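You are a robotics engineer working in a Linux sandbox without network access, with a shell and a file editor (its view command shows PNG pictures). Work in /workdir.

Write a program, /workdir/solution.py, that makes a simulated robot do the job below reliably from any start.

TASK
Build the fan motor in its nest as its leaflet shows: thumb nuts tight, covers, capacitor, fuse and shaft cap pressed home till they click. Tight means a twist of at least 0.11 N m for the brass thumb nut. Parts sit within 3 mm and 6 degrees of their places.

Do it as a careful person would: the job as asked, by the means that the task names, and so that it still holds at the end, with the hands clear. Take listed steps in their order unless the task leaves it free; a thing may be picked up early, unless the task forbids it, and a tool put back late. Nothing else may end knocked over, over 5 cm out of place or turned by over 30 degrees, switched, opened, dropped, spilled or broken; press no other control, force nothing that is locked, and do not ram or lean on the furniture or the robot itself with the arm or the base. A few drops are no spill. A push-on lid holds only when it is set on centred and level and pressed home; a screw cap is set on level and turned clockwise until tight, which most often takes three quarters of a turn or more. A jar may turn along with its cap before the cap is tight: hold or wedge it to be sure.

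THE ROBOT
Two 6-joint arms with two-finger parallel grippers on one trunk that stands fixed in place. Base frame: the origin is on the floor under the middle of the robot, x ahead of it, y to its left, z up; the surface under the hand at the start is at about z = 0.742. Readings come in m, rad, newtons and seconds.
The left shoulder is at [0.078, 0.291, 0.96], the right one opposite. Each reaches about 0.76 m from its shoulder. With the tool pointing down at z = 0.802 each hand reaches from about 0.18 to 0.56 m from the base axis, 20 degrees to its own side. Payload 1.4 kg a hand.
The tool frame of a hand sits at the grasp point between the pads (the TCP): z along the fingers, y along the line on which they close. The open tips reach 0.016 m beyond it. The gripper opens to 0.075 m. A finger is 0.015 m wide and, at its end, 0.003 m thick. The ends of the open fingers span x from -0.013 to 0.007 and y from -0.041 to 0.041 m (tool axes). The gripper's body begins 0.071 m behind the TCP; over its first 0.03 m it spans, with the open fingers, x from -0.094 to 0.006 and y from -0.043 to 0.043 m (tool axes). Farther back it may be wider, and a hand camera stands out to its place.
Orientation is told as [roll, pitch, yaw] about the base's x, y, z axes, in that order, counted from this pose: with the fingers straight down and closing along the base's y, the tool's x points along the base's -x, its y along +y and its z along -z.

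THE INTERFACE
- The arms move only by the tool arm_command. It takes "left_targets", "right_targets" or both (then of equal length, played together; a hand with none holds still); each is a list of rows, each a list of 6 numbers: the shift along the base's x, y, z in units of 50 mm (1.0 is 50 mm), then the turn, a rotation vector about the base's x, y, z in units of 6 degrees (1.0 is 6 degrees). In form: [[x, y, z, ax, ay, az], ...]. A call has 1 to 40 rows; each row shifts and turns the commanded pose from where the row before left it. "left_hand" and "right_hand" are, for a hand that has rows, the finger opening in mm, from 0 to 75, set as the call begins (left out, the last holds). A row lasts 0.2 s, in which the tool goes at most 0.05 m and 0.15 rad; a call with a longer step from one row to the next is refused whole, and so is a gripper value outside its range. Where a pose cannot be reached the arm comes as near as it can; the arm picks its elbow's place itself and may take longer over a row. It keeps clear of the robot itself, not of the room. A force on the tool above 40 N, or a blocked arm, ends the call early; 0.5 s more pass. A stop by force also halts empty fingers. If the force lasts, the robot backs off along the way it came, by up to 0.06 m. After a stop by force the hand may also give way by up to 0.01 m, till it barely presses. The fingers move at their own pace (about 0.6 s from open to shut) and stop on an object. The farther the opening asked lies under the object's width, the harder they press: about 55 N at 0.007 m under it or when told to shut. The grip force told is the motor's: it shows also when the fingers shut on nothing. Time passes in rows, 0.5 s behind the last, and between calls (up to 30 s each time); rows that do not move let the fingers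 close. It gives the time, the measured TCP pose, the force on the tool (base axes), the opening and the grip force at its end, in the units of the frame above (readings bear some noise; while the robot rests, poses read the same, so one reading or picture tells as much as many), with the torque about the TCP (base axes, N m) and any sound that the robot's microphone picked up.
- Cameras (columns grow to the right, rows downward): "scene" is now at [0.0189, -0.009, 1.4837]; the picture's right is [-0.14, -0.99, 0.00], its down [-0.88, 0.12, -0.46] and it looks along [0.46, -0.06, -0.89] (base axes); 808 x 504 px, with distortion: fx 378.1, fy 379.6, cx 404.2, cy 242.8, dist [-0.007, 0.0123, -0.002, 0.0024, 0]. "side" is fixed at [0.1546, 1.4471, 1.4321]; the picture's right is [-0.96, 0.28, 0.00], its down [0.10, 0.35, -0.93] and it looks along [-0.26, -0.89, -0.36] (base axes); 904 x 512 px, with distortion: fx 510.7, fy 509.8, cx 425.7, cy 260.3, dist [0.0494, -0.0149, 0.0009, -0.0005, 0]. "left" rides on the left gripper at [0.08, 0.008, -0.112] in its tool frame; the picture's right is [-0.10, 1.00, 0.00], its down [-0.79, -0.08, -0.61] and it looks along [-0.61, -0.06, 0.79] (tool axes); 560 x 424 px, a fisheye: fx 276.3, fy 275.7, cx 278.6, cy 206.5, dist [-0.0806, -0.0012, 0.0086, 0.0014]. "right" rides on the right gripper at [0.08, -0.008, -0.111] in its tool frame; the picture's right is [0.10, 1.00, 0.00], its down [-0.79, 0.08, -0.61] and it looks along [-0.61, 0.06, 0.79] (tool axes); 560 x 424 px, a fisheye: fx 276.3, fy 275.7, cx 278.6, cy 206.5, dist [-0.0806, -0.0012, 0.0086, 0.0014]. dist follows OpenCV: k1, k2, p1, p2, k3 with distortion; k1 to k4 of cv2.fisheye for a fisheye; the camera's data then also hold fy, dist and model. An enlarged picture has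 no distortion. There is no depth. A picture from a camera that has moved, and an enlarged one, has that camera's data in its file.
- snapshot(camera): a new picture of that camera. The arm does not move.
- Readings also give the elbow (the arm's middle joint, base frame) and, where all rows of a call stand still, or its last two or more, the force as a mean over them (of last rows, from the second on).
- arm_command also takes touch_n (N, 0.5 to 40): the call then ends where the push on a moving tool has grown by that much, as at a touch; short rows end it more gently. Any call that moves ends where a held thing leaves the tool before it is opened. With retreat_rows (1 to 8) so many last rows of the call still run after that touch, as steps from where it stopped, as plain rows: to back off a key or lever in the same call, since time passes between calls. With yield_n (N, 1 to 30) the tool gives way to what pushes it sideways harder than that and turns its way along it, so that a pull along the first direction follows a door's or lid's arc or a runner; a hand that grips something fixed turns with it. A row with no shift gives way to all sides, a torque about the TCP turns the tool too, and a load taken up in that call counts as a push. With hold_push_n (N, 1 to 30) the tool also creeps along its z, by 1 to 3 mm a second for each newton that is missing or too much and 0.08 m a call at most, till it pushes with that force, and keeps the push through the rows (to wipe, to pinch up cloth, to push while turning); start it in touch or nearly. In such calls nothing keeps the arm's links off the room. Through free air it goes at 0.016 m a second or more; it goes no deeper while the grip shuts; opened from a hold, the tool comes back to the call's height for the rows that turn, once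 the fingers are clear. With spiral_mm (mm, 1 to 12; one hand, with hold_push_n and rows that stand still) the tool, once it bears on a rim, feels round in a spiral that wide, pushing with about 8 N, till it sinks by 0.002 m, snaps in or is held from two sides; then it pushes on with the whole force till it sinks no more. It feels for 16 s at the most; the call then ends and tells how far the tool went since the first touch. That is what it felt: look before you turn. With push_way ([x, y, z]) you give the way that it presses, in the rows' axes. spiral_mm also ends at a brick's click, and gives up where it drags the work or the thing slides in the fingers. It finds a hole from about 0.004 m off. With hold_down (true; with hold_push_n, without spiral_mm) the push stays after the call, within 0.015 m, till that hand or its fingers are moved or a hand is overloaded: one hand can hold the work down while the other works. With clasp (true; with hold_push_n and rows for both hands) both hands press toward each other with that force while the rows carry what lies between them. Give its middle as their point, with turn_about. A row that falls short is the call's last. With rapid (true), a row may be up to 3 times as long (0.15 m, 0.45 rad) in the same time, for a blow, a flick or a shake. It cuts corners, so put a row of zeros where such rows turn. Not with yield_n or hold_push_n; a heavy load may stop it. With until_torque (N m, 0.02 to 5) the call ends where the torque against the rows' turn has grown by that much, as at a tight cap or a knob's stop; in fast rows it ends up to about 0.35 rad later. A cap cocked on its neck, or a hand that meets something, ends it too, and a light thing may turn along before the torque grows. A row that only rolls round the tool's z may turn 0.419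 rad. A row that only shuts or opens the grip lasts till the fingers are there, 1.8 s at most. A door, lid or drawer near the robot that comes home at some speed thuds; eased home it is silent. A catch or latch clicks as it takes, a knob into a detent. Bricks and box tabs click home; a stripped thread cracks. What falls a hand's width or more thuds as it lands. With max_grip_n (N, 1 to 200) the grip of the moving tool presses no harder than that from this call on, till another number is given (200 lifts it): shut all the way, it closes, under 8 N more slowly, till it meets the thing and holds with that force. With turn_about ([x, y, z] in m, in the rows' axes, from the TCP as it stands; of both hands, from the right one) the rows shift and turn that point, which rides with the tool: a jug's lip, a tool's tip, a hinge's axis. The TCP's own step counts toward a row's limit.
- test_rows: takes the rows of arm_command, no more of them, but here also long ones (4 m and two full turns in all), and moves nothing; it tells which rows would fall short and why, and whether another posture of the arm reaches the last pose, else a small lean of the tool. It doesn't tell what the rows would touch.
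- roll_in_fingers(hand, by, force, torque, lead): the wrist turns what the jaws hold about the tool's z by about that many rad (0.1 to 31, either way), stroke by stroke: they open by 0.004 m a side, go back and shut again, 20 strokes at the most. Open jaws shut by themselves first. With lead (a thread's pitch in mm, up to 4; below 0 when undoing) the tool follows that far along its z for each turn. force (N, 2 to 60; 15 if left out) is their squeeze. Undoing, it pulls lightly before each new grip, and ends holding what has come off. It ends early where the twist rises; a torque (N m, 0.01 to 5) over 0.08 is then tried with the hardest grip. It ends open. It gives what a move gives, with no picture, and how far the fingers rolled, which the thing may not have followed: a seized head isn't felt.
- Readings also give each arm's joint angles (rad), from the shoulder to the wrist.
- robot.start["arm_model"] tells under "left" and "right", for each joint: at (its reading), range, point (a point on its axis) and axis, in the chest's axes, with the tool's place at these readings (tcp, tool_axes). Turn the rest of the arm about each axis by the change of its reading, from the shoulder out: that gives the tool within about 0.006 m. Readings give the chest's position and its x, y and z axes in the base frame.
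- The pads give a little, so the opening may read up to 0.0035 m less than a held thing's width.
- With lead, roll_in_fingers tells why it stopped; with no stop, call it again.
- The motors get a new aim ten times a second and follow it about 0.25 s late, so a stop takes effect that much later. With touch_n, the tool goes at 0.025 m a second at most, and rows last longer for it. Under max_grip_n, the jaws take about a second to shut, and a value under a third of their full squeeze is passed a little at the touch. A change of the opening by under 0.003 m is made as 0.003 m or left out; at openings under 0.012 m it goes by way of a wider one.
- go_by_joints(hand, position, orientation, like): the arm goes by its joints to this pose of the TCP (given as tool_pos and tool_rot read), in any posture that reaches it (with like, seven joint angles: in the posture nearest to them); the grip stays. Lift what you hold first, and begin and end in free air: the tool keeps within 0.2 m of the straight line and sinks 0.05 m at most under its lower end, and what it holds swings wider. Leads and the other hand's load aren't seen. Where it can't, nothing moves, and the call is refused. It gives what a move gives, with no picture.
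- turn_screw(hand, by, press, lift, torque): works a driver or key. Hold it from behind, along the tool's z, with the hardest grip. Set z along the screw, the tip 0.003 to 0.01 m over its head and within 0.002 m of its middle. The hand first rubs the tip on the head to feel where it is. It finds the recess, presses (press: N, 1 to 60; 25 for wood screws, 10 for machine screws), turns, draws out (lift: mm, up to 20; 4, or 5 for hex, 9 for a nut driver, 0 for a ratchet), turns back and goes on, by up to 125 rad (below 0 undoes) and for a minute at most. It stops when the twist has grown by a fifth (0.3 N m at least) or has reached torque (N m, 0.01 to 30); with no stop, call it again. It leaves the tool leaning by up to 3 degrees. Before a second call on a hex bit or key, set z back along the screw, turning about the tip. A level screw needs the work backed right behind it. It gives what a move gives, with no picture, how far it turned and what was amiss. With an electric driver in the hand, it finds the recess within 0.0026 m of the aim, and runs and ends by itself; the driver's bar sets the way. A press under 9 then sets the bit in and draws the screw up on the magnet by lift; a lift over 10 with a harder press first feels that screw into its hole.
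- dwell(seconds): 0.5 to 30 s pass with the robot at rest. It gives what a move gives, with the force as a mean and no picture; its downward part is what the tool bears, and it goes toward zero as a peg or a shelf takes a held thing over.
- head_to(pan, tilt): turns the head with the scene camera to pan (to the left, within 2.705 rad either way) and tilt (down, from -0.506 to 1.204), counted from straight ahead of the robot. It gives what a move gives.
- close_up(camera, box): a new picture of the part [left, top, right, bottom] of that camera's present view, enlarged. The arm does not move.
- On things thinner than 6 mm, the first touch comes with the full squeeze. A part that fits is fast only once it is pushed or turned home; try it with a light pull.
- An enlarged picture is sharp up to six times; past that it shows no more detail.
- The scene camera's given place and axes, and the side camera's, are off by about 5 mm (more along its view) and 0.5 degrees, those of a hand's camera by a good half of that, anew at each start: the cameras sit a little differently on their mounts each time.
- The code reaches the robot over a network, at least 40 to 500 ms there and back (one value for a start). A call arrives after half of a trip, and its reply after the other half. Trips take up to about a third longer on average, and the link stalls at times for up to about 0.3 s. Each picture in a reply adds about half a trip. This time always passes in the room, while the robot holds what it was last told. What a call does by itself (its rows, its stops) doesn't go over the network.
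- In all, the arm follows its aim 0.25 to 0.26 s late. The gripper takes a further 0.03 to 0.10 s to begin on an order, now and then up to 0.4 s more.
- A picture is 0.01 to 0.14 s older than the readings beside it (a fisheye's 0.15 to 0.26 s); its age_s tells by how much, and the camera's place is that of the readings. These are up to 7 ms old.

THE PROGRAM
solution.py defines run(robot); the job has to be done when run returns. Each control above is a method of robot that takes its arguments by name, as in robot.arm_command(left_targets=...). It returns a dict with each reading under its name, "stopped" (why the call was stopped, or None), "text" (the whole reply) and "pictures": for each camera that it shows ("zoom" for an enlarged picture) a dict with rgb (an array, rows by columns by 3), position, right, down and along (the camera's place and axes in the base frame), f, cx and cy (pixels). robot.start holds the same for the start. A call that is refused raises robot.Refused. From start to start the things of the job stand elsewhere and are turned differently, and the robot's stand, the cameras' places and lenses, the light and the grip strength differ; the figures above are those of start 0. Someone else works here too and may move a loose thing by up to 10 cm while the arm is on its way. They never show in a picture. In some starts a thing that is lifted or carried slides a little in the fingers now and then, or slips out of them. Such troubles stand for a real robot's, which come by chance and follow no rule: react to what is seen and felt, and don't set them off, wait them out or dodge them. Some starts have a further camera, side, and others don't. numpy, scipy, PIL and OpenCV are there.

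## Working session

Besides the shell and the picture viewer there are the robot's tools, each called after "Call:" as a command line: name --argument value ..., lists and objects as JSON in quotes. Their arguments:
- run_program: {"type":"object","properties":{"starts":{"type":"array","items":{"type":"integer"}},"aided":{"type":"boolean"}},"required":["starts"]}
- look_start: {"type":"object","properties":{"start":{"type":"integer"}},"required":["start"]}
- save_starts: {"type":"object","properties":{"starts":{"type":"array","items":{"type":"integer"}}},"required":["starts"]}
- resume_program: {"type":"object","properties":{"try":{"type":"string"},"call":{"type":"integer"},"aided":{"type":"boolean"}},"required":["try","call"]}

Start 0 reads:
time_s: 0.0
left_tool_pos: [0.2956, 0.1531, 0.9725]
left_tool_rot: [0.008, 0.003, -0.005]
left_ft_force: [-0.1, -0.4, 0.1]
left_torque: [0.02, 0.02, 0.02]
left_gripper_width: 0.0751
left_grasp_force: 0.0
left_joint angles: [0.487, 0.173, 0.0, 1.667, 1.309, 1.576, 0.482]
left_elbow: [0.1182, 0.2692, 1.2201]
right_tool_pos: [0.3203, -0.0966, 0.9727]
right_tool_rot: [-0.002, -0.009, 0.005]
right_ft_force: [0.4, -0.3, 0.4]
right_torque: [-0.02, -0.01, -0.01]
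right_gripper_width: 0.0751
right_grasp_force: 0.1
right_joint angles: [0.593, 0.358, 0.0, 1.429, 1.349, 1.578, 0.586]
right_elbow: [0.153, -0.237, 1.2071]
chest position: [-0.0, -0.0001, 0.96]
chest axes: [[1.0, 0.0004, 0.0], [-0.0004, 1.0, 0.0], [0.0, 0.0, 1.0]]
head pan, tilt: [-0.136, 1.089]
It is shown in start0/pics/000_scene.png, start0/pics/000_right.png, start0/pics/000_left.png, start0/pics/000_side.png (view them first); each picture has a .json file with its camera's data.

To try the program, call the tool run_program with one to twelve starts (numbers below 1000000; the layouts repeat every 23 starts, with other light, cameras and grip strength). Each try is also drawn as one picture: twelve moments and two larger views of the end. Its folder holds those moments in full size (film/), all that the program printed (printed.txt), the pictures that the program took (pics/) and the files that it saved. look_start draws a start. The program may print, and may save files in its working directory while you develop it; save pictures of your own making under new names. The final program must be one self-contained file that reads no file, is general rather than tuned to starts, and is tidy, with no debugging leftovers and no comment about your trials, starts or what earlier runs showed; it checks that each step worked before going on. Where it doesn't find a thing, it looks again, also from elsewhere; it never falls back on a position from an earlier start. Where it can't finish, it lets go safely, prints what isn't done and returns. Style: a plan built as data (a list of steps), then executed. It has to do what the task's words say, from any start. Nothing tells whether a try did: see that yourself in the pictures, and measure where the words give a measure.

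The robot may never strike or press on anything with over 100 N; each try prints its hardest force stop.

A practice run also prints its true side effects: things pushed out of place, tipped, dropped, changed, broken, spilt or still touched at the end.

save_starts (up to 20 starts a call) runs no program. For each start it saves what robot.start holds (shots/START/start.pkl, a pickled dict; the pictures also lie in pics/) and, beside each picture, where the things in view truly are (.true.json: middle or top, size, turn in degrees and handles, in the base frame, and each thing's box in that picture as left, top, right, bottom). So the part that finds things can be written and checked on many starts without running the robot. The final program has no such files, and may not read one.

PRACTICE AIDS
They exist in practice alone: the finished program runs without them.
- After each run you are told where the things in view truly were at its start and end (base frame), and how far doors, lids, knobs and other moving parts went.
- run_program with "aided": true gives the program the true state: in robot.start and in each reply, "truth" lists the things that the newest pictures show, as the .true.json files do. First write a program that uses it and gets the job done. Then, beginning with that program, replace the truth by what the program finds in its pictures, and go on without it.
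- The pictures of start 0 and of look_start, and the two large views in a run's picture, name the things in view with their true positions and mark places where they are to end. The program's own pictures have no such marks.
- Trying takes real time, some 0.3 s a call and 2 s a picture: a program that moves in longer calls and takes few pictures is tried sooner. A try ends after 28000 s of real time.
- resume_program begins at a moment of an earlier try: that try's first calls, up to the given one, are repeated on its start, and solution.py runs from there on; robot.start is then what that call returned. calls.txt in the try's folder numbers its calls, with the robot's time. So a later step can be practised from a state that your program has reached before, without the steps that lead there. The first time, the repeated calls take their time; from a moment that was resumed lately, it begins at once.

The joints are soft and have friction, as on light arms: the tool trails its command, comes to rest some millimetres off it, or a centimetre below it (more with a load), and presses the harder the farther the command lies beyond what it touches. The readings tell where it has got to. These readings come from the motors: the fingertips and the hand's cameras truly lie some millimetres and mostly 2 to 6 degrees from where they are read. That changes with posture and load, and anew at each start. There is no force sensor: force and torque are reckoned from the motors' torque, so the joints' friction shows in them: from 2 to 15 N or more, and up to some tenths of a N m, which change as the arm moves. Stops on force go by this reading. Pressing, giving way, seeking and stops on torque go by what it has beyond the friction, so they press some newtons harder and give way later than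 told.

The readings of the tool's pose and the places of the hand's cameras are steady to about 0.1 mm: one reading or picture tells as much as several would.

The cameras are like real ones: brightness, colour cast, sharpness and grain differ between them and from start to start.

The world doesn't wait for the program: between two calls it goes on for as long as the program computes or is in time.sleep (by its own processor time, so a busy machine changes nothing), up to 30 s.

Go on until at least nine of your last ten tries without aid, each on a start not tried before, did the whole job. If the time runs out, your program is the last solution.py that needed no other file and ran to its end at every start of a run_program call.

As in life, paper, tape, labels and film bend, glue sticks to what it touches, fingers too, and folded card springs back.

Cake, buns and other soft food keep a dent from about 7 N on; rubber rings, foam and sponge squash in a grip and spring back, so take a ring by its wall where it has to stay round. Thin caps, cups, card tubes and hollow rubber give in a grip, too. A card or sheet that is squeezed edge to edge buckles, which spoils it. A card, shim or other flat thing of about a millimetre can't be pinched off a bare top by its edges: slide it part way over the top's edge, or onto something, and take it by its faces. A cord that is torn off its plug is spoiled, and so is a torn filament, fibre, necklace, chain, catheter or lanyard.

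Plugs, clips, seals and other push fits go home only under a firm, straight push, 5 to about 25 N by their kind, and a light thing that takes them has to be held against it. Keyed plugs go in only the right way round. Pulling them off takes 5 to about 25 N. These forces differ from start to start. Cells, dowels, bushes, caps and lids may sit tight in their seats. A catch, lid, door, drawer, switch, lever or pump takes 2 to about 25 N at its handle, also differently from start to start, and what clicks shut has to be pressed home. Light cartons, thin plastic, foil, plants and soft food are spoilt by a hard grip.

```bash
cd /workdir; ls -laR . | head -50; cat start0/pics/*.json; nproc; free -g
```

```text
.:
total 16
drwxr-xr-x  4 agent agent 4096 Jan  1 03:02 .
drwxr-xr-x 22 root  root  4096 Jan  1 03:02 ..
drwxr-xr-x  2 agent agent 4096 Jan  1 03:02 pics
drwxr-xr-x  3 agent agent 4096 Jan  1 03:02 start0

./pics:
total 8
drwxr-xr-x 2 agent agent 4096 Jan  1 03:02 .
drwxr-xr-x 4 agent agent 4096 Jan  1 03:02 ..

./start0:
total 12
drwxr-xr-x 3 agent agent 4096 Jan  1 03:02 .
drwxr-xr-x 4 agent agent 4096 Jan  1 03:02 ..
drwxr-xr-x 2 agent agent 4096 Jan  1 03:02 pics

./start0/pics:
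total 1972
drwxr-xr-x 2 agent agent   4096 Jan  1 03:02 .
drwxr-xr-x 3 agent agent   4096 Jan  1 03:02 ..
-rw-r--r-- 1 agent agent    273 Jan  1  1970 000_left.json
-rw-r--r-- 1 agent agent 343780 Jan  1  1970 000_left.png
-rw-r--r-- 1 agent agent    276 Jan  1  1970 000_right.json
-rw-r--r-- 1 agent agent 397835 Jan  1  1970 000_right.png
-rw-r--r-- 1 agent agent    276 Jan  1  1970 000_scene.json
-rw-r--r-- 1 agent agent 587739 Jan  1  1970 000_scene.png
-rw-r--r-- 1 agent agent    277 Jan  1  1970 000_side.json
-rw-r--r-- 1 agent agent 658559 Jan  1  1970 000_side.png
{"position": [0.216, 0.1608, 1.0841], "right": [0.1023, 0.9947, 0.0077], "down": [0.7893, -0.0858, 0.608], "along": [0.6054, -0.0561, -0.7939], "f": 276.3, "cx": 278.6, "cy": 206.5, "fy": 275.7, "dist": [-0.0806, -0.0012, 0.0086, 0.0014], "model": "fisheye", "age_s": 0.21}{"position": [0.2392, -0.1053, 1.0837], "right": [-0.1042, 0.9945, -0.0031], "down": [0.7816, 0.0838, 0.6181], "along": [0.6149, 0.062, -0.7861], "f": 276.3, "cx": 278.6, "cy": 206.5, "fy": 275.7, "dist": [-0.0806, -0.0012, 0.0086, 0.0014], "model": "fisheye", "age_s": 0.245}{"position": [0.0189, -0.009, 1.4837], "right": [-0.1357, -0.9907, 0.0], "down": [-0.8779, 0.1203, -0.4635], "along": [0.4592, -0.0629, -0.8861], "f": 378.1, "cx": 404.2, "cy": 242.8, "fy": 379.6, "dist": [-0.007, 0.0123, -0.002, 0.0024, 0], "model": "radial", "age_s": 0.036}{"position": [0.1546, 1.4471, 1.4321], "right": [-0.9601, 0.2797, 0.0], "down": [0.1019, 0.3498, -0.9313], "along": [-0.2605, -0.8941, -0.3644], "f": 510.7, "cx": 425.7, "cy": 260.3, "fy": 509.8, "dist": [0.0494, -0.0149, 0.0009, -0.0005, 0], "model": "radial", "age_s": 0.036}2
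               total        used        free      shared  buff/cache   available
Mem:               3           0           3           0           0           3
Swap:              0           0           0
```

View /workdir/start0/pics/000_scene.png

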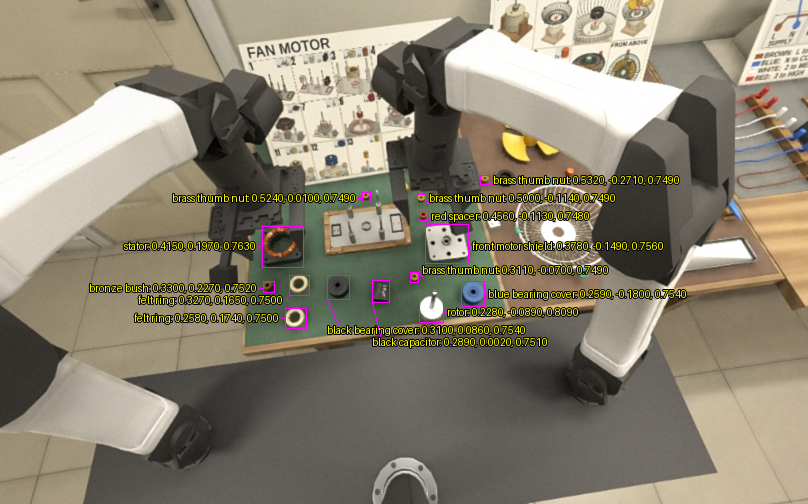

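View /workdir/start0/pics/000_right.png

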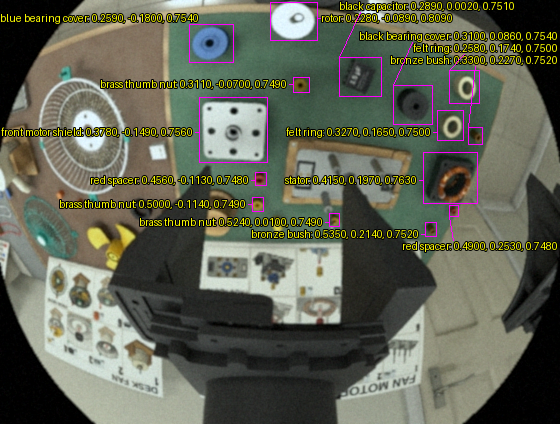

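View /workdir/start0/pics/000_left.png

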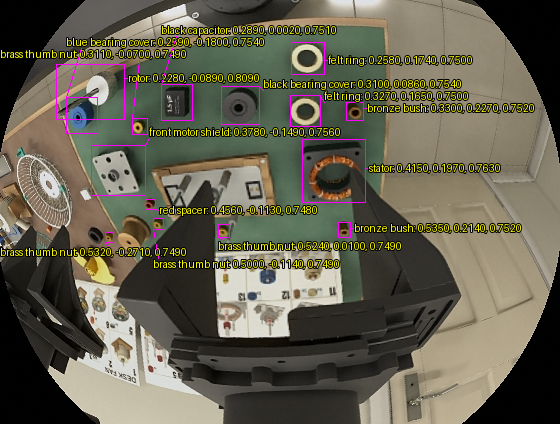

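View /workdir/start0/pics/000_side.png

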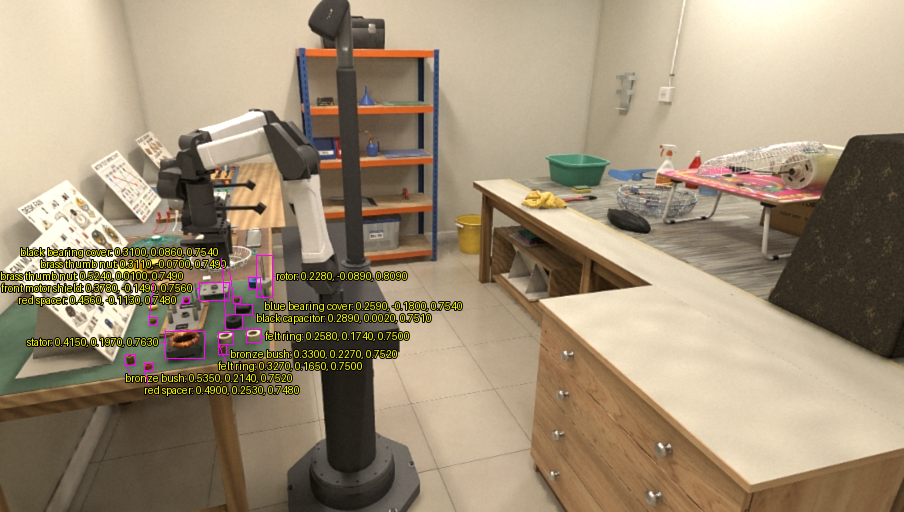

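Call:
save_starts --starts '[0,1,2,3,4,5,6,7,8,9,10,11,12,13,14,15,16,17,18,19]'

```text
shots/0: start.pkl, pics/000_scene.true.json, pics/000_right.true.json, pics/000_left.true.json, pics/000_side.true.json
shots/1: start.pkl, pics/000_scene.true.json, pics/000_right.true.json, pics/000_left.true.json, pics/000_side.true.json
shots/2: start.pkl, pics/000_scene.true.json, pics/000_right.true.json, pics/000_left.true.json, pics/000_side.true.json
shots/3: start.pkl, pics/000_scene.true.json, pics/000_right.true.json, pics/000_left.true.json, pics/000_side.true.json
shots/4: start.pkl, pics/000_scene.true.json, pics/000_right.true.json, pics/000_left.true.json, pics/000_side.true.json
shots/5: start.pkl, pics/000_scene.true.json, pics/000_right.true.json, pics/000_left.true.json, pics/000_side.true.json
shots/6: start.pkl, pics/000_scene.true.json, pics/000_right.true.json, pics/000_left.true.json, pics/000_side.true.json
shots/7: start.pkl, pics/000_scene.true.json, pics/000_right.true.json, pics/000_left.true.json, pics/000_side.true.json
shots/8: start.pkl, pics/000_scene.true.json, pics/000_right.true.json, pics/000_left.true.json, pics/000_side.true.json
shots/9: start.pkl, pics/000_scene.true.json, pics/000_right.true.json, pics/000_left.true.json, pics/000_side.true.json
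shots/10: start.pkl, pics/000_scene.true.json, pics/000_right.true.json, pics/000_left.true.json, pics/000_side.true.json
shots/11: start.pkl, pics/000_scene.true.json, pics/000_right.true.json, pics/000_left.true.json, pics/000_side.true.json
shots/12: start.pkl, pics/000_scene.true.json, pics/000_right.true.json, pics/000_left.true.json, pics/000_side.true.json
shots/13: start.pkl, pics/000_scene.true.json, pics/000_right.true.json, pics/000_left.true.json, pics/000_side.true.json
shots/14: start.pkl, pics/000_scene.true.json, pics/000_right.true.json, pics/000_left.true.json, pics/000_side.true.json
shots/15: start.pkl, pics/000_scene.true.json, pics/000_right.true.json, pics/000_left.true.json, pics/000_side.true.json
shots/16: start.pkl, pics/000_scene.true.json, pics/000_right.true.json, pics/000_left.true.json, pics/000_side.true.json
shots/17: start.pkl, pics/000_scene.true.json, pics/000_right.true.json, pics/000_left.true.json, pics/000_side.true.json
shots/18: start.pkl, pics/000_scene.true.json, pics/000_right.true.json, pics/000_left.true.json, pics/000_side.true.json
shots/19: start.pkl, pics/000_scene.true.json, pics/000_right.true.json, pics/000_left.true.json, pics/000_side.true.json
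```

Call:
look_start --start 1

```text
time_s: 0.0
left_tool_pos: [0.2702, -0.0284, 0.9745]
left_tool_rot: [-0.011, 0.002, -0.003]
left_ft_force: [0.1, -0.1, 1.1]
left_torque: [0.0, -0.01, -0.01]
left_gripper_width: 0.0752
left_grasp_force: 0.1
left_joint angles: [0.909, 0.578, 0.0, 1.101, 1.457, 1.564, 0.906]
left_elbow: [0.1611, 0.1709, 1.181]
right_tool_pos: [0.2534, -0.3687, 0.9709]
right_tool_rot: [0.005, -0.004, 0.007]
right_ft_force: [0.4, 0.3, -0.5]
right_torque: [0.03, 0.0, 0.01]
right_gripper_width: 0.0752
right_grasp_force: 0.0
right_joint angles: [-0.284, -0.098, 0.0, 1.953, 1.283, 1.566, -0.291]
right_elbow: [0.0551, -0.298, 1.223]
chest position: [0.0, 0.0001, 0.96]
chest axes: [[1.0, 0.0004, 0.0], [-0.0004, 1.0, 0.0], [0.0, 0.0, 1.0]]
head pan, tilt: [-0.607, 1.002]
pictures: runs/002_start1/pics/000_scene.png, runs/002_start1/pics/000_right.png, runs/002_start1/pics/000_left.png, runs/002_start1/pics/000_side.png
```

```bash
cd /workdir; cat shots/0/pics/000_scene.true.json; echo; python3 -c "
import pickle
d=pickle.load(open('shots/0/start.pkl','rb'))
for k,v in d.items():
    if k=='pictures':
        for c,p in v.items(): print(c,{a:(b.shape if a=='rgb' else b) for a,b in p.items()})
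    else: print(k,v)
"; python3 -V; pip list 2>/dev/null
```

```text
{"time_s": 0.0, "things": [{"name": "stator", "centre": [0.415, 0.197, 0.763], "size": [0.08, 0.08, 0.042], "yaw": 93.0, "tilt": 0, "foot_top_z": [0.742, 0.784], "box": [262, 226, 303, 267]}, {"name": "rotor", "centre": [0.228, -0.089, 0.809], "size": [0.045, 0.045, 0.135], "yaw": 179.0, "tilt": 0, "foot_top_z": [0.742, 0.877], "box": [419, 291, 443, 322]}, {"name": "front motor shield", "centre": [0.378, -0.149, 0.756], "size": [0.08, 0.08, 0.029], "yaw": -91.0, "tilt": 0, "foot_top_z": [0.742, 0.771], "box": [425, 224, 468, 263]}, {"name": "bronze bush", "centre": [0.33, 0.227, 0.752], "size": [0.016, 0.016, 0.02], "yaw": -24.0, "tilt": 0, "foot_top_z": [0.742, 0.762], "box": [263, 281, 274, 292]}, {"name": "felt ring", "centre": [0.327, 0.165, 0.75], "size": [0.036, 0.036, 0.016], "yaw": 34.0, "tilt": 0, "foot_top_z": [0.742, 0.758], "box": [289, 275, 309, 295]}, {"name": "red spacer", "centre": [0.456, -0.113, 0.748], "size": [0.016, 0.016, 0.012], "yaw": -16.0, "tilt": 0, "foot_top_z": [0.742, 0.754], "box": [419, 211, 427, 220]}, {"name": "bronze bush", "centre": [0.535, 0.214, 0.752], "size": [0.016, 0.016, 0.02], "yaw": -158.0, "tilt": 0, "foot_top_z": [0.742, 0.762]}, {"name": "felt ring", "centre": [0.258, 0.174, 0.75], "size": [0.036, 0.036, 0.016], "yaw": -10.0, "tilt": 0, "foot_top_z": [0.742, 0.758], "box": [285, 308, 306, 328]}, {"name": "red spacer", "centre": [0.49, 0.253, 0.748], "size": [0.016, 0.016, 0.012], "yaw": -175.0, "tilt": 0, "foot_top_z": [0.742, 0.754]}, {"name": "brass thumb nut", "centre": [0.524, 0.01, 0.749], "size": [0.018, 0.018, 0.014], "yaw": 156.0, "tilt": 0, "foot_top_z": [0.742, 0.756], "box": [362, 192, 370, 201]}, {"name": "brass thumb nut", "centre": [0.532,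 -0.271, 0.749], "size": [0.018, 0.018, 0.014], "yaw": -44.0, "tilt": 0, "foot_top_z": [0.742, 0.756], "box": [480, 175, 489, 184]}, {"name": "brass thumb nut", "centre": [0.5, -0.114, 0.749], "size": [0.018, 0.018, 0.014], "yaw": 82.0, "tilt": 0, "foot_top_z": [0.742, 0.756], "box": [417, 194, 425, 203]}, {"name": "brass thumb nut", "centre": [0.311, -0.07, 0.749], "size": [0.018, 0.018, 0.014], "yaw": 128.0, "tilt": 0, "foot_top_z": [0.742, 0.756], "box": [410, 272, 418, 282]}, {"name": "black bearing cover", "centre": [0.31, 0.086, 0.754], "size": [0.042, 0.042, 0.025], "yaw": -167.0, "tilt": 0, "foot_top_z": [0.742, 0.767], "box": [327, 275, 349, 299]}, {"name": "blue bearing cover", "centre": [0.259, -0.18, 0.754], "size": [0.042, 0.042, 0.025], "yaw": 12.0, "tilt": 0, "foot_top_z": [0.742, 0.767], "box": [461, 281, 484, 306]}, {"name": "black capacitor", "centre": [0.289, 0.002, 0.751], "size": [0.018, 0.038, 0.03], "yaw": 65.0, "tilt": 90, "foot_top_z": [0.742, 0.76], "box": [372, 280, 389, 302]}]}
stopped None
text time_s: 0.0
left_tool_pos: [0.2956, 0.1531, 0.9725]
left_tool_rot: [0.008, 0.003, -0.005]
left_ft_force: [-0.1, -0.4, 0.1]
left_torque: [0.02, 0.02, 0.02]
left_gripper_width: 0.0751
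left_grasp_force: 0.0
left_joint angles: [0.487, 0.173, 0.0, 1.667, 1.309, 1.576, 0.482]
left_elbow: [0.1182, 0.2692, 1.2201]
right_tool_pos: [0.3203, -0.0966, 0.9727]
right_tool_rot: [-0.002, -0.009, 0.005]
right_ft_force: [0.4, -0.3, 0.4]
right_torque: [-0.02, -0.01, -0.01]
right_gripper_width: 0.0751
right_grasp_force: 0.1
right_joint angles: [0.593, 0.358, 0.0, 1.429, 1.349, 1.578, 0.586]
right_elbow: [0.153, -0.237, 1.2071]
chest position: [-0.0, -0.0001, 0.96]
chest axes: [[1.0, 0.0004, 0.0], [-0.0004, 1.0, 0.0], [0.0, 0.0, 1.0]]
head pan, tilt: [-0.136, 1.089]
time_s 0.0
left_tool_pos [0.2956, 0.1531, 0.9725]
left_tool_rot [0.008, 0.003, -0.005]
left_ft_force [-0.1, -0.4, 0.1]
left_torque [0.02, 0.02, 0.02]
left_gripper_width 0.0751
left_grasp_force 0.0
left_joint angles [0.487, 0.173, 0.0, 1.667, 1.309, 1.576, 0.482]
left_elbow [0.1182, 0.2692, 1.2201]
right_tool_pos [0.3203, -0.0966, 0.9727]
right_tool_rot [-0.002, -0.009, 0.005]
right_ft_force [0.4, -0.3, 0.4]
right_torque [-0.02, -0.01, -0.01]
right_gripper_width 0.0751
right_grasp_force 0.1
right_joint angles [0.593, 0.358, 0.0, 1.429, 1.349, 1.578, 0.586]
right_elbow [0.153, -0.237, 1.2071]
chest position [-0.0, -0.0001, 0.96]
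chest axes [[1.0, 0.0004, 0.0], [-0.0004, 1.0, 0.0], [0.0, 0.0, 1.0]]
head pan, tilt [-0.136, 1.089]
scene {'position': array([ 0.0189, -0.009 ,  1.4837]), 'right': array([-0.1357, -0.9907,  0.    ]), 'down': array([-0.8779,  0.1203, -0.4635]), 'along': array([ 0.4592, -0.0629, -0.8861]), 'f': 378.1, 'cx': 404.2, 'cy': 242.8, 'fy': 379.6, 'dist': array([-0.007 ,  0.0123, -0.002 ,  0.0024,  0.    ]), 'model': 'radial', 'age_s': 0.036, 'rgb': (504, 808, 3)}
right {'position': array([ 0.2392, -0.1053,  1.0837]), 'right': array([-0.1042,  0.9945, -0.0031]), 'down': array([0.7816, 0.0838, 0.6181]), 'along': array([ 0.6149,  0.062 , -0.7861]), 'f': 276.3, 'cx': 278.6, 'cy': 206.5, 'fy': 275.7, 'dist': array([-0.0806, -0.0012,  0.0086,  0.0014]), 'model': 'fisheye', 'age_s': 0.245, 'rgb': (424, 560, 3)}
left {'position': array([0.216 , 0.1608, 1.0841]), 'right': array([0.1023, 0.9947, 0.0077]), 'down': array([ 0.7893, -0.0858,  0.608 ]), 'along': array([ 0.6054, -0.0561, -0.7939]), 'f': 276.3, 'cx': 278.6, 'cy': 206.5, 'fy': 275.7, 'dist': array([-0.0806, -0.0012,  0.0086,  0.0014]), 'model': 'fisheye', 'age_s': 0.21, 'rgb': (424, 560, 3)}
side {'position': array([0.1546, 1.4471, 1.4321]), 'right': array([-0.9601,  0.2797,  0.    ]), 'down': array([ 0.1019,  0.3498, -0.9313]), 'along': array([-0.2605, -0.8941, -0.3644]), 'f': 510.7, 'cx': 425.7, 'cy': 260.3, 'fy': 509.8, 'dist': array([ 0.0494, -0.0149,  0.0009, -0.0005,  0.    ]), 'model': 'radial', 'age_s': 0.036, 'rgb': (512, 904, 3)}
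arm_model {'left': {'at': [0.48782, 0.17349, 0.0, 1.66661, 1.30882, 1.57638, 0.48189], 'range': [[-2.58309, 3.01942], [-1.53589, 2.05949], [0.0, 0.0], [0.03491, 3.05433], [-1.53589, 1.53589], [0.03491, 3.10669], [-2.05949, 2.05949]], 'point': [[0.06, 0.3, -0.0409], [0.0777, 0.2906, 0.0], [0.0777, 0.2906, 0.0], [0.1179, 0.2693, 0.26], [0.3406, 0.1511, 0.2527], [0.3751, 0.1328, 0.1784], [0.34, 0.1517, 0.1434]], 'axis': [[0.0, 0.0, -1.0], [0.4687, 0.8834, 0.0], [0.0, 0.0, 0.0], [0.4687, 0.8834, 0.0], [0.4687, 0.8834, 0.0], [0.8834, -0.4687, -0.0073], [0.0039, -0.0084, 1.0]], 'slides': [False, False, False, False, False, False, False], 'tcp': [0.2955, 0.153, 0.0126], 'tool_axes': [[-1.0, 0.006, 0.0039], [0.006, 0.9999, 0.0084], [-0.0039, 0.0084, -1.0]]}, 'right': {'at': [0.59254, 0.35779, 0.0, 1.4289, 1.34914, 1.57725, 0.58695], 'range': [[-2.58309, 3.01942], [-1.53589, 2.05949], [0.0, 0.0], [0.03491, 3.05433], [-1.53589, 1.53589], [0.03491, 3.10669], [-2.05949, 2.05949]], 'point': [[0.06, -0.3, -0.0409], [0.0766, -0.2888, 0.0], [0.0766, -0.2888, 0.0], [0.1533, -0.2372, 0.2473], [0.3624, -0.0963, 0.2534], [0.3956, -0.0741, 0.1797], [0.3631, -0.0962, 0.1441]], 'axis': [[0.0, 0.0, 1.0], [-0.5585, 0.8295, 0.0], [0.0, 0.0, 0.0], [-0.5585, 0.8295, 0.0], [-0.5585, 0.8295, 0.0], [-0.8295, -0.5585, -0.0059], [0.0085, -0.0021, -1.0]], 'slides': [False, False, False, False, False, False, False], 'tcp': [0.3202, -0.0967, 0.0128], 'tool_axes': [[-1.0, -0.0056, -0.0085], [-0.0056, 1.0, -0.0021], [0.0085, -0.0021, -1.0]]}}
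Python 3.13.15
```

View /workdir/runs/002_start1/pics/000_scene.png

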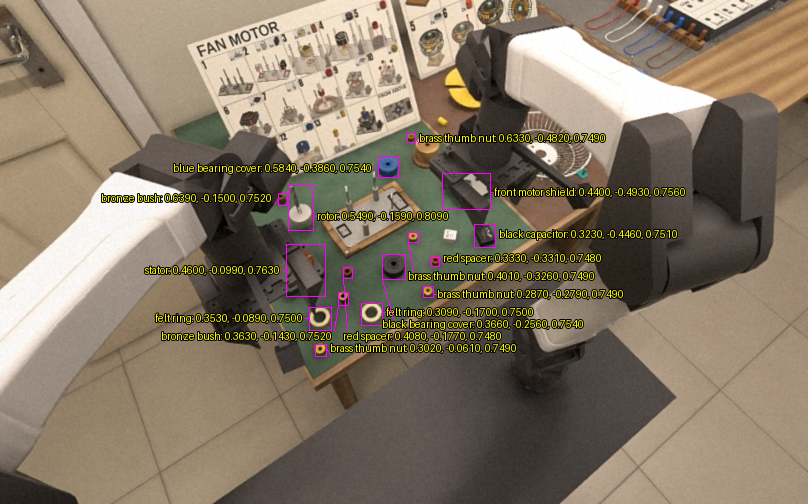

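```bash
cd /workdir; cat > survey.py <<'E'
import pickle,json,numpy as np
from PIL import Image
ims=[]
for s in range(20):
    d=pickle.load(open(f'shots/{s}/start.pkl','rb'))
    ims.append(d['pictures']['scene']['rgb'])
    t=json.load(open(f'shots/{s}/pics/000_scene.true.json'))
    print(s,d['head pan, tilt'],d['left_tool_pos'],d['right_tool_pos'],list(d['pictures']),d['chest position'],d['pictures']['scene']['rgb'].shape,d['pictures']['scene']['f'],d['pictures']['left']['rgb'].shape,d['pictures']['left']['f'],d['pictures']['left']['model'])
    print('   ',len(t['things']),sorted(set(x['name'] for x in t['things'])), set(round(x['foot_top_z'][0],3) for x in t['things']))
for k in range(0,20,4):
    W=Image.new('RGB',(1616,1008))
    for i in range(4):
        W.paste(Image.fromarray(ims[k+i]),((i%2)*808,(i//2)*504))
    W.save(f'/workdir/pics/m{k}.png')
E
python3 survey.py
cat > solution.py <<'E'
import numpy as np
def run(robot):
    r=robot.start
    print(r['text'])
    r=robot.arm_command(left_targets=[[-0.1,0.6,0.1,0,0,0]]*6,right_targets=[[-0.3,-0.4,0.1,0,0,0]]*6)
    print(r['text']); print(r.keys(), r['pictures'].keys())
    r=robot.snapshot(camera='scene')
    for box in ([180,0,420,170],[190,30,320,110],[280,0,410,80],[210,80,340,170],[300,50,430,140],[310,170,440,260],[280,120,520,270],[280,230,520,380]):
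        r=robot.close_up(camera='scene',box=box)
        print(r['text'],{k:(v.shape if k=='rgb' else v) for k,v in r['pictures']['zoom'].items()})
E
```

```text
0 [-0.136, 1.089] [0.2956, 0.1531, 0.9725] [0.3203, -0.0966, 0.9727] ['scene', 'right', 'left', 'side'] [-0.0, -0.0001, 0.96] (504, 808, 3) 378.1 (424, 560, 3) 276.3 fisheye
    16 ['black bearing cover', 'black capacitor', 'blue bearing cover', 'brass thumb nut', 'bronze bush', 'felt ring', 'front motor shield', 'red spacer', 'rotor', 'stator'] {0.742}
1 [-0.607, 1.002] [0.2702, -0.0284, 0.9745] [0.2534, -0.3687, 0.9709] ['scene', 'right', 'left', 'side'] [0.0, 0.0001, 0.96] (504, 808, 3) 437.4 (424, 560, 3) 276.3 fisheye
    16 ['black bearing cover', 'black capacitor', 'blue bearing cover', 'brass thumb nut', 'bronze bush', 'felt ring', 'front motor shield', 'red spacer', 'rotor', 'stator'] {0.742}
2 [0.0, 1.009] [0.3107, 0.1262, 0.9721] [0.2911, -0.1606, 0.9934] ['scene', 'right', 'left', 'side'] [-0.0, 0.0003, 0.9602] (504, 808, 3) 356.5 (424, 560, 3) 276.3 fisheye
    16 ['black bearing cover', 'black capacitor', 'blue bearing cover', 'brass thumb nut', 'bronze bush', 'felt ring', 'front motor shield', 'red spacer', 'rotor', 'stator'] {0.742}
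3 [-0.08, 1.025] [0.336, 0.2038, 0.9727] [0.2732, -0.4483, 1.0247] ['scene', 'right', 'left', 'side'] [0.0001, -0.0, 0.9599] (504, 808, 3) 351.0 (424, 560, 3) 276.3 fisheye
    16 ['black bearing cover', 'black capacitor', 'blue bearing cover', 'brass thumb nut', 'bronze bush', 'felt ring', 'front motor shield', 'red spacer', 'rotor', 'stator'] {0.742}
4 [-0.675, 0.998] [0.2719, -0.0074, 0.9745] [0.256, -0.3668, 0.9712] ['scene', 'right', 'left', 'side'] [-0.0001, 0.0003, 0.9602] (504, 808, 3) 333.2 (424, 560, 3) 276.3 fisheye
    16 ['black bearing cover', 'black capacitor', 'blue bearing cover', 'brass thumb nut', 'bronze bush', 'felt ring', 'front motor shield', 'red spacer', 'rotor', 'stator'] {0.742, 0.738}
5 [-0.447, 1.08] [0.27, -0.0345, 0.9748] [0.2928, -0.3809, 0.9717] ['scene', 'right', 'left', 'side'] [-0.0, -0.0, 0.96] (504, 808, 3) 387.0 (424, 560, 3) 276.3 fisheye
    16 ['black bearing cover', 'black capacitor', 'blue bearing cover', 'brass thumb nut', 'bronze bush', 'felt ring', 'front motor shield', 'red spacer', 'rotor', 'stator'] {0.742}
6 [0.11, 1.051] [0.3392, 0.2039, 0.9721] [0.2836, -0.4299, 0.9694] ['scene', 'right', 'left', 'side'] [-0.0, -0.0, 0.9599] (504, 808, 3) 410.3 (424, 560, 3) 276.3 fisheye
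    16 ['black bearing cover', 'black capacitor', 'blue bearing cover', 'brass thumb nut', 'bronze bush', 'felt ring', 'front motor shield', 'red spacer', 'rotor', 'stator'] {0.742, 0.738}
7 [0.161, 1.028] [0.3018, 0.1402, 0.9724] [0.2948, -0.1552, 0.9722] ['scene', 'right', 'left', 'side'] [-0.0001, 0.0, 0.96] (504, 808, 3) 379.4 (424, 560, 3) 276.3 fisheye
    16 ['black bearing cover', 'black capacitor', 'blue bearing cover', 'brass thumb nut', 'bronze bush', 'felt ring', 'front motor shield', 'red spacer', 'rotor', 'stator'] {0.742, 0.738}
8 [-0.241, 0.998] [0.294, 0.158, 0.9733] [0.2682, -0.4565, 0.9707] ['scene', 'right', 'left', 'side'] [0.0001, 0.0001, 0.9598] (504, 808, 3) 396.0 (424, 560, 3) 276.3 fisheye
    16 ['black bearing cover', 'black capacitor', 'blue bearing cover', 'brass thumb nut', 'bronze bush', 'felt ring', 'front motor shield', 'red spacer', 'rotor', 'stator'] {0.742}
9 [0.251, 1.042] [0.2985, 0.1522, 0.9719] [0.2985, -0.1497, 0.9957] ['scene', 'right', 'left', 'side'] [0.0002, -0.0001, 0.9599] (504, 808, 3) 392.1 (424, 560, 3) 276.3 fisheye
    16 ['black bearing cover', 'black capacitor', 'blue bearing cover', 'brass thumb nut', 'bronze bush', 'felt ring', 'front motor shield', 'red spacer', 'rotor', 'stator'] {0.742}
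10 [-0.122, 1.023] [0.2615, 0.083, 1.0112] [0.3313, -0.2137, 0.9727] ['scene', 'right', 'left', 'side'] [0.0, 0.0, 0.96] (504, 808, 3) 368.8 (424, 560, 3) 276.3 fisheye
    16 ['black bearing cover', 'black capacitor', 'blue bearing cover', 'brass thumb nut', 'bronze bush', 'felt ring', 'front motor shield', 'red spacer', 'rotor', 'stator'] {0.742}
11 [0.098, 1.047] [0.3099, 0.1203, 1.002] [0.3102, -0.124, 0.9723] ['scene', 'right', 'left', 'side'] [-0.0, 0.0001, 0.9601] (504, 808, 3) 363.3 (424, 560, 3) 276.3 fisheye
    16 ['black bearing cover', 'black capacitor', 'blue bearing cover', 'brass thumb nut', 'bronze bush', 'felt ring', 'front motor shield', 'red spacer', 'rotor', 'stator'] {0.742, 0.733}
12 [-0.051, 1.072] [0.2705, 0.0478, 1.0067] [0.3541, -0.2861, 0.9724] ['scene', 'right', 'left', 'side'] [-0.0, -0.0, 0.96] (504, 808, 3) 333.7 (424, 560, 3) 276.3 fisheye
    16 ['black bearing cover', 'black capacitor', 'blue bearing cover', 'brass thumb nut', 'bronze bush', 'felt ring', 'front motor shield', 'red spacer', 'rotor', 'stator'] {0.742}
13 [0.126, 1.044] [0.2973, 0.1514, 1.0073] [0.311, -0.121, 0.9726] ['scene', 'right', 'left', 'side'] [0.0001, 0.0001, 0.96] (504, 808, 3) 426.9 (424, 560, 3) 276.3 fisheye
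    16 ['black bearing cover', 'black capacitor', 'blue bearing cover', 'brass thumb nut', 'bronze bush', 'felt ring', 'front motor shield', 'red spacer', 'rotor', 'stator'] {0.742}
14 [0.204, 1.025] [0.3033, 0.1407, 0.9725] [0.3017, -0.1407, 0.9724] ['scene', 'right', 'left', 'side'] [0.0, -0.0001, 0.9601] (504, 808, 3) 416.9 (424, 560, 3) 276.3 fisheye
    16 ['black bearing cover', 'black capacitor', 'blue bearing cover', 'brass thumb nut', 'bronze bush', 'felt ring', 'front motor shield', 'red spacer', 'rotor', 'stator'] {0.742, 0.733}
15 [-0.026, 1.073] [0.2892, 0.1703, 1.0308] [0.2719, -0.4493, 0.9715] ['scene', 'right', 'left', 'side'] [-0.0, 0.0001, 0.9601] (504, 808, 3) 389.3 (424, 560, 3) 276.3 fisheye
    16 ['black bearing cover', 'black capacitor', 'blue bearing cover', 'brass thumb nut', 'bronze bush', 'felt ring', 'front motor shield', 'red spacer', 'rotor', 'stator'] {0.742}
16 [-0.086, 0.988] [0.2704, 0.0468, 0.9726] [0.3622, -0.2521, 0.9725] ['scene', 'right', 'left', 'side'] [-0.0, -0.0002, 0.9601] (504, 808, 3) 364.6 (424, 560, 3) 276.3 fisheye
    16 ['black bearing cover', 'black capacitor', 'blue bearing cover', 'brass thumb nut', 'bronze bush', 'felt ring', 'front motor shield', 'red spacer', 'rotor', 'stator'] {0.742}
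17 [-0.068, 1.031] [0.2654, 0.0587, 1.0109] [0.3353, -0.2073, 0.9725] ['scene', 'right', 'left', 'side'] [0.0001, 0.0, 0.9598] (504, 808, 3) 336.9 (424, 560, 3) 276.3 fisheye
    16 ['black bearing cover', 'black capacitor', 'blue bearing cover', 'brass thumb nut', 'bronze bush', 'felt ring', 'front motor shield', 'red spacer', 'rotor', 'stator'] {0.742}
18 [0.216, 1.084] [0.3377, 0.2089, 0.9726] [0.2645, -0.0697, 0.9725] ['scene', 'right', 'left', 'side'] [-0.0001, 0.0001, 0.9598] (504, 808, 3) 359.6 (424, 560, 3) 276.3 fisheye
    16 ['black bearing cover', 'black capacitor', 'blue bearing cover', 'brass thumb nut', 'bronze bush', 'felt ring', 'front motor shield', 'red spacer', 'rotor', 'stator'] {0.742}
19 [0.349, 0.911] [0.2734, 0.1884, 1.0271] [0.2967, -0.4021, 0.9702] ['scene', 'right', 'left', 'side'] [-0.0001, 0.0001, 0.9601] (504, 808, 3) 430.1 (424, 560, 3) 276.3 fisheye
    16 ['black bearing cover', 'black capacitor', 'blue bearing cover', 'brass thumb nut', 'bronze bush', 'felt ring', 'front motor shield', 'red spacer', 'rotor', 'stator'] {0.742}
```

Call:
run_program --starts '[1]' --aided true

```text
start 1: the program ran to its end; ended at 10 s after 10 calls; force stops 0; side effects: none; picture: runs/003_start1/film.png
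truly, at the start (base frame, m): stator middle [0.46, -0.099, 0.763], turned -90.0 degrees; rotor middle [0.549, -0.159, 0.809], turned 103.0 degrees; front motor shield middle [0.44, -0.493, 0.756], turned -91.0 degrees; bronze bush middle [0.639, -0.15, 0.752], turned -9.0 degrees; felt ring middle [0.353, -0.089, 0.75], turned 30.0 degrees; red spacer middle [0.408, -0.177, 0.748], turned 99.0 degrees; bronze bush middle [0.363, -0.143, 0.752], turned 163.0 degrees; felt ring middle [0.309, -0.17, 0.75], turned 104.0 degrees; red spacer middle [0.333, -0.331, 0.748], turned 177.0 degrees; brass thumb nut middle [0.302, -0.061, 0.749], turned -167.0 degrees; brass thumb nut middle [0.401, -0.326, 0.749], turned 125.0 degrees; brass thumb nut middle [0.287, -0.279, 0.749], turned 118.0 degrees; brass thumb nut middle [0.633, -0.482, 0.749], turned -5.0 degrees; black bearing cover middle [0.366, -0.256, 0.754], turned -30.0 degrees; blue bearing cover middle [0.584, -0.386, 0.754], turned -119.0 degrees; black capacitor middle [0.323, -0.446, 0.751], turned 88.0 degrees
truly, at the end (base frame, m): stator middle [0.46, -0.099, 0.763], turned -90.0 degrees; rotor middle [0.549, -0.159, 0.809], turned 103.0 degrees; front motor shield middle [0.44, -0.493, 0.756], turned -91.0 degrees; bronze bush middle [0.639, -0.15, 0.752], turned -9.0 degrees; felt ring middle [0.353, -0.089, 0.75], turned 30.0 degrees; red spacer middle [0.408, -0.177, 0.748], turned 99.0 degrees; bronze bush middle [0.363, -0.143, 0.752], turned 163.0 degrees; felt ring middle [0.309, -0.17, 0.75], turned 104.0 degrees; red spacer middle [0.333, -0.331, 0.748], turned 177.0 degrees; brass thumb nut middle [0.302, -0.061, 0.749], turned -167.0 degrees; brass thumb nut middle [0.401, -0.326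, 0.749], turned 125.0 degrees; brass thumb nut middle [0.287, -0.279, 0.749], turned 118.0 degrees; brass thumb nut middle [0.633, -0.482, 0.749], turned -5.0 degrees; black bearing cover middle [0.366, -0.256, 0.754], turned -30.0 degrees; blue bearing cover middle [0.584, -0.386, 0.754], turned -119.0 degrees; black capacitor middle [0.323, -0.446, 0.751], turned 88.0 degrees
pan, tilt', 'truth', 'pictures']) dict_keys([])
3.00 times; it has an f, cx and cy of its own {'position': array([ 0.0126, -0.0408,  1.4896]), 'right': array([-0.5711, -0.8209,  0.    ]), 'down': array([-0.6917,  0.4812, -0.5385]), 'along': array([ 0.442 , -0.3075, -0.8426]), 'f': 1310.6, 'cx': 717.6, 'cy': 723.5, 'age_s': 0.032, 'rgb': (507, 808, 3)}
6.18 times; it has an f, cx and cy of its own {'position': array([ 0.0126, -0.0408,  1.4896]), 'right': array([-0.5711, -0.8209,  0.    ]), 'down': array([-0.6917,  0.4812, -0.5385]), 'along': array([ 0.442 , -0.3075, -0.8426]), 'f': 2705.0, 'cx': 1329.7, 'cy': 1316.9, 'age_s': 0.026, 'rgb': (507, 808, 3)}
6.20 times; it has an f, cx and cy of its own {'position': array([ 0.0126, -0.0408,  1.4896]), 'right': array([-0.5711, -0.8209,  0.    ]), 'down': array([-0.6917,  0.4812, -0.5385]), 'along': array([ 0.442 , -0.3075, -0.8426]), 'f': 2712.0, 'cx': 772.7, 'cy': 1503.8, 'age_s': 0.043, 'rgb': (507, 808, 3)}
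5.65 times; it has an f, cx and cy of its own {'position': array([ 0.0126, -0.0408,  1.4896]), 'right': array([-0.5711, -0.8209,  0.    ]), 'down': array([-0.6917,  0.4812, -0.5385]), 'along': array([ 0.442 , -0.3075, -0.8426]), 'f': 2472.1, 'cx': 1136.2, 'cy': 916.4, 'age_s': 0.041, 'rgb': (507, 808, 3)}
5.65 times; it has an f, cx and cy of its own {'position': array([ 0.0126, -0.0408,  1.4896]), 'right': array([-0.5711, -0.8209,  0.    ]), 'down': array([-0.6917,  0.4812, -0.5385]), 'along': array([ 0.442 , -0.3075, -0.8426]), 'f': 2472.1, 'cx': 626.5, 'cy': 1084.4, 'age_s': 0.035, 'rgb': (507, 808, 3)}
5.65 times; it has an f, cx and cy of its own {'position': array([ 0.0126, -0.0408,  1.4896]), 'right': array([-0.5711, -0.8209,  0.    ]), 'down': array([-0.6917,  0.4812, -0.5385]), 'along': array([ 0.442 , -0.3075, -0.8426]), 'f': 2469.8, 'cx': 569.4, 'cy': 409.4, 'age_s': 0.023, 'rgb': (507, 808, 3)}
3.36 times; it has an f, cx and cy of its own {'position': array([ 0.0126, -0.0408,  1.4896]), 'right': array([-0.5711, -0.8209,  0.    ]), 'down': array([-0.6917,  0.4812, -0.5385]), 'along': array([ 0.442 , -0.3075, -0.8426]), 'f': 1471.6, 'cx': 419.0, 'cy': 413.1, 'age_s': 0.041, 'rgb': (507, 808, 3)}
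3.36 times; it has an f, cx and cy of its own {'position': array([ 0.0126, -0.0408,  1.4896]), 'right': array([-0.5711, -0.8209,  0.    ]), 'down': array([-0.6917,  0.4812, -0.5385]), 'along': array([ 0.442 , -0.3075, -0.8426]), 'f': 1469.5, 'cx': 419.2, 'cy': 44.0, 'age_s': 0.032, 'rgb': (507, 808, 3)}
```

```bash
cd /workdir; ls -R runs/003_start1; cat runs/003_start1/printed.txt | head -60; cat runs/003_start1/calls.txt
```

```text
runs/003_start1:
calls.txt
film
film.png
pics
printed.txt
solution.py

runs/003_start1/film:
00_0s.png
01_0s.png
02_3s.png
03_3s.png
04_3s.png
05_3s.png
06_8s.png
07_8s.png
08_8s.png
09_8s.png
10_10s.png
11_10s.png

runs/003_start1/pics:
000_left.json
000_left.png
000_right.json
000_right.png
000_scene.json
000_scene.png
000_side.json
000_side.png
002_scene.json
002_scene.png
003_zoom.json
003_zoom.png
004_zoom.json
004_zoom.png
005_zoom.json
005_zoom.png
006_zoom.json
006_zoom.png
007_zoom.json
007_zoom.png
008_zoom.json
008_zoom.png
009_zoom.json
009_zoom.png
011_zoom.json
011_zoom.png
time_s: 0.0
left_tool_pos: [0.2702, -0.0284, 0.9745]
left_tool_rot: [-0.011, 0.002, -0.003]
left_ft_force: [0.1, -0.1, 1.1]
left_torque: [0.0, -0.01, -0.01]
left_gripper_width: 0.0752
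left_grasp_force: 0.1
left_joint angles: [0.909, 0.578, 0.0, 1.101, 1.457, 1.564, 0.906]
left_elbow: [0.1611, 0.1709, 1.181]
right_tool_pos: [0.2534, -0.3687, 0.9709]
right_tool_rot: [0.005, -0.004, 0.007]
right_ft_force: [0.4, 0.3, -0.5]
right_torque: [0.03, 0.0, 0.01]
right_gripper_width: 0.0752
right_grasp_force: 0.0
right_joint angles: [-0.284, -0.098, 0.0, 1.953, 1.283, 1.566, -0.291]
right_elbow: [0.0551, -0.298, 1.223]
chest position: [0.0, 0.0001, 0.96]
chest axes: [[1.0, 0.0004, 0.0], [-0.0004, 1.0, 0.0], [0.0, 0.0, 1.0]]
head pan, tilt: [-0.607, 1.002]
time_s: 2.0
left_tool_pos: [0.2439, 0.1477, 1.0038]
left_tool_rot: [-0.01, -0.005, -0.002]
left_ft_force: [1.1, -0.5, 0.1]
left_torque: [-0.01, -0.04, -0.02]
left_gripper_width: 0.0752
left_grasp_force: 0.0
left_joint angles: [0.586, 0.002, 0.0, 1.728, 1.401, 1.566, 0.585]
left_elbow: [0.0771, 0.289, 1.2239]
right_tool_pos: [0.1618, -0.4882, 0.9997]
right_tool_rot: [-0.004, 0.002, 0.003]
right_ft_force: [-1.5, -0.1, -0.8]
right_torque: [-0.06, -0.01, 0.01]
right_gripper_width: 0.0752
right_grasp_force: 0.0
right_joint angles: [-0.909, -0.129, 0.0, 1.869, 1.4, 1.574, -0.913]
right_elbow: [0.0509, -0.289, 1.2219]
left joints allow a turn about the tool's z of: [2.793, -1.396]
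right joints allow a turn about the tool's z of: [3.316, -1.047]
chest position: [0.0, 0.0001, 0.96]
chest axes: [[1.0, 0.0, 0.0], [0.0, 1.0, 0.0], [0.0, 0.0, 1.0]]
head pan, tilt: [-0.607, 1.002]
dict_keys(['stopped', 'text', 'time_s', 'left_tool_pos', 'left_tool_rot', 'left_ft_force', 'left_torque', 'left_gripper_width', 'left_grasp_force', 'left_joint angles', 'left_elbow', 'right_tool_pos', 'right_tool_rot', 'right_ft_force', 'right_torque', 'right_gripper_width', 'right_grasp_force', 'right_joint angles', 'right_elbow', "left joints allow a turn about the tool's z of", "right joints allow a turn about the tool's z of", 'chest position', 'chest axes', 'head pan, tilt', 'truth', 'pictures']) dict_keys([])
3.00 times; it has an f, cx and cy of its own {'position': array([ 0.0126, -0.0408,  1.4896]), 'right': array([-0.5711, -0.8209,  0.    ]), 'down': array([-0.6917,  0.4812, -0.5385]), 'along': array([ 0.442 , -0.3075, -0.8426]), 'f': 1310.6, 'cx': 717.6, 'cy': 723.5, 'age_s': 0.032, 'rgb': (507, 808, 3)}
6.18 times; it has an f, cx and cy of its own {'position': array([ 0.0126, -0.0408,  1.4896]), 'right': array([-0.5711, -0.8209,  0.    ]), 'down': array([-0.6917,  0.4812, -0.5385]), 'along': array([ 0.442 , -0.3075, -0.8426]), 'f': 2705.0, 'cx': 1329.7, 'cy': 1316.9, 'age_s': 0.026, 'rgb': (507, 808, 3)}
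6.20 times; it has an f, cx and cy of its own {'position': array([ 0.0126, -0.0408,  1.4896]), 'right': array([-0.5711, -0.8209,  0.    ]), 'down': array([-0.6917,  0.4812, -0.5385]), 'along': array([ 0.442 , -0.3075, -0.8426]), 'f': 2712.0, 'cx': 772.7, 'cy': 1503.8, 'age_s': 0.043, 'rgb': (507, 808, 3)}
5.65 times; it has an f, cx and cy of its own {'position': array([ 0.0126, -0.0408,  1.4896]), 'right': array([-0.5711, -0.8209,  0.    ]), 'down': array([-0.6917,  0.4812, -0.5385]), 'along': array([ 0.442 , -0.3075, -0.8426]), 'f': 2472.1, 'cx': 1136.2, 'cy': 916.4, 'age_s': 0.041, 'rgb': (507, 808, 3)}
5.65 times; it has an f, cx and cy of its own {'position': array([ 0.0126, -0.0408,  1.4896]), 'right': array([-0.5711, -0.8209,  0.    ]), 'down': array([-0.6917,  0.4812, -0.5385]), 'along': array([ 0.442 , -0.3075, -0.8426]), 'f': 2472.1, 'cx': 626.5, 'cy': 1084.4, 'age_s': 0.035, 'rgb': (507, 808, 3)}
5.65 times; it has an f, cx and cy of its own {'position': array([ 0.0126, -0.0408,  1.4896]), 'right': array([-0.5711, -0.8209,  0.    ]), 'down': array([-0.6917,  0.4812, -0.5385]), 'along': array([ 0.442 , -0.3075, -0.8426]), 'f': 2469.8, 'cx': 569.4, 'cy': 409.4, 'age_s': 0.023, 'rgb': (507, 808, 3)}
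3.36 times; it has an f, cx and cy of its own {'position': array([ 0.0126, -0.0408,  1.4896]), 'right': array([-0.5711, -0.8209,  0.    ]), 'down': array([-0.6917,  0.4812, -0.5385]), 'along': array([ 0.442 , -0.3075, -0.8426]), 'f': 1471.6, 'cx': 419.0, 'cy': 413.1, 'age_s': 0.041, 'rgb': (507, 808, 3)}
3.36 times; it has an f, cx and cy of its own {'position': array([ 0.0126, -0.0408,  1.4896]), 'right': array([-0.5711, -0.8209,  0.    ]), 'down': array([-0.6917,  0.4812, -0.5385]), 'along': array([ 0.442 , -0.3075, -0.8426]), 'f': 1469.5, 'cx': 419.2, 'cy': 44.0, 'age_s': 0.032, 'rgb': (507, 808, 3)}
1 2.0 s arm_command
2 2.5 s snapshot
3 3.4 s close_up
4 4.2 s close_up
5 5.0 s close_up
6 5.8 s close_up
7 6.7 s close_up
8 7.5 s close_up
9 8.3 s close_up
10 9.2 s close_up
```

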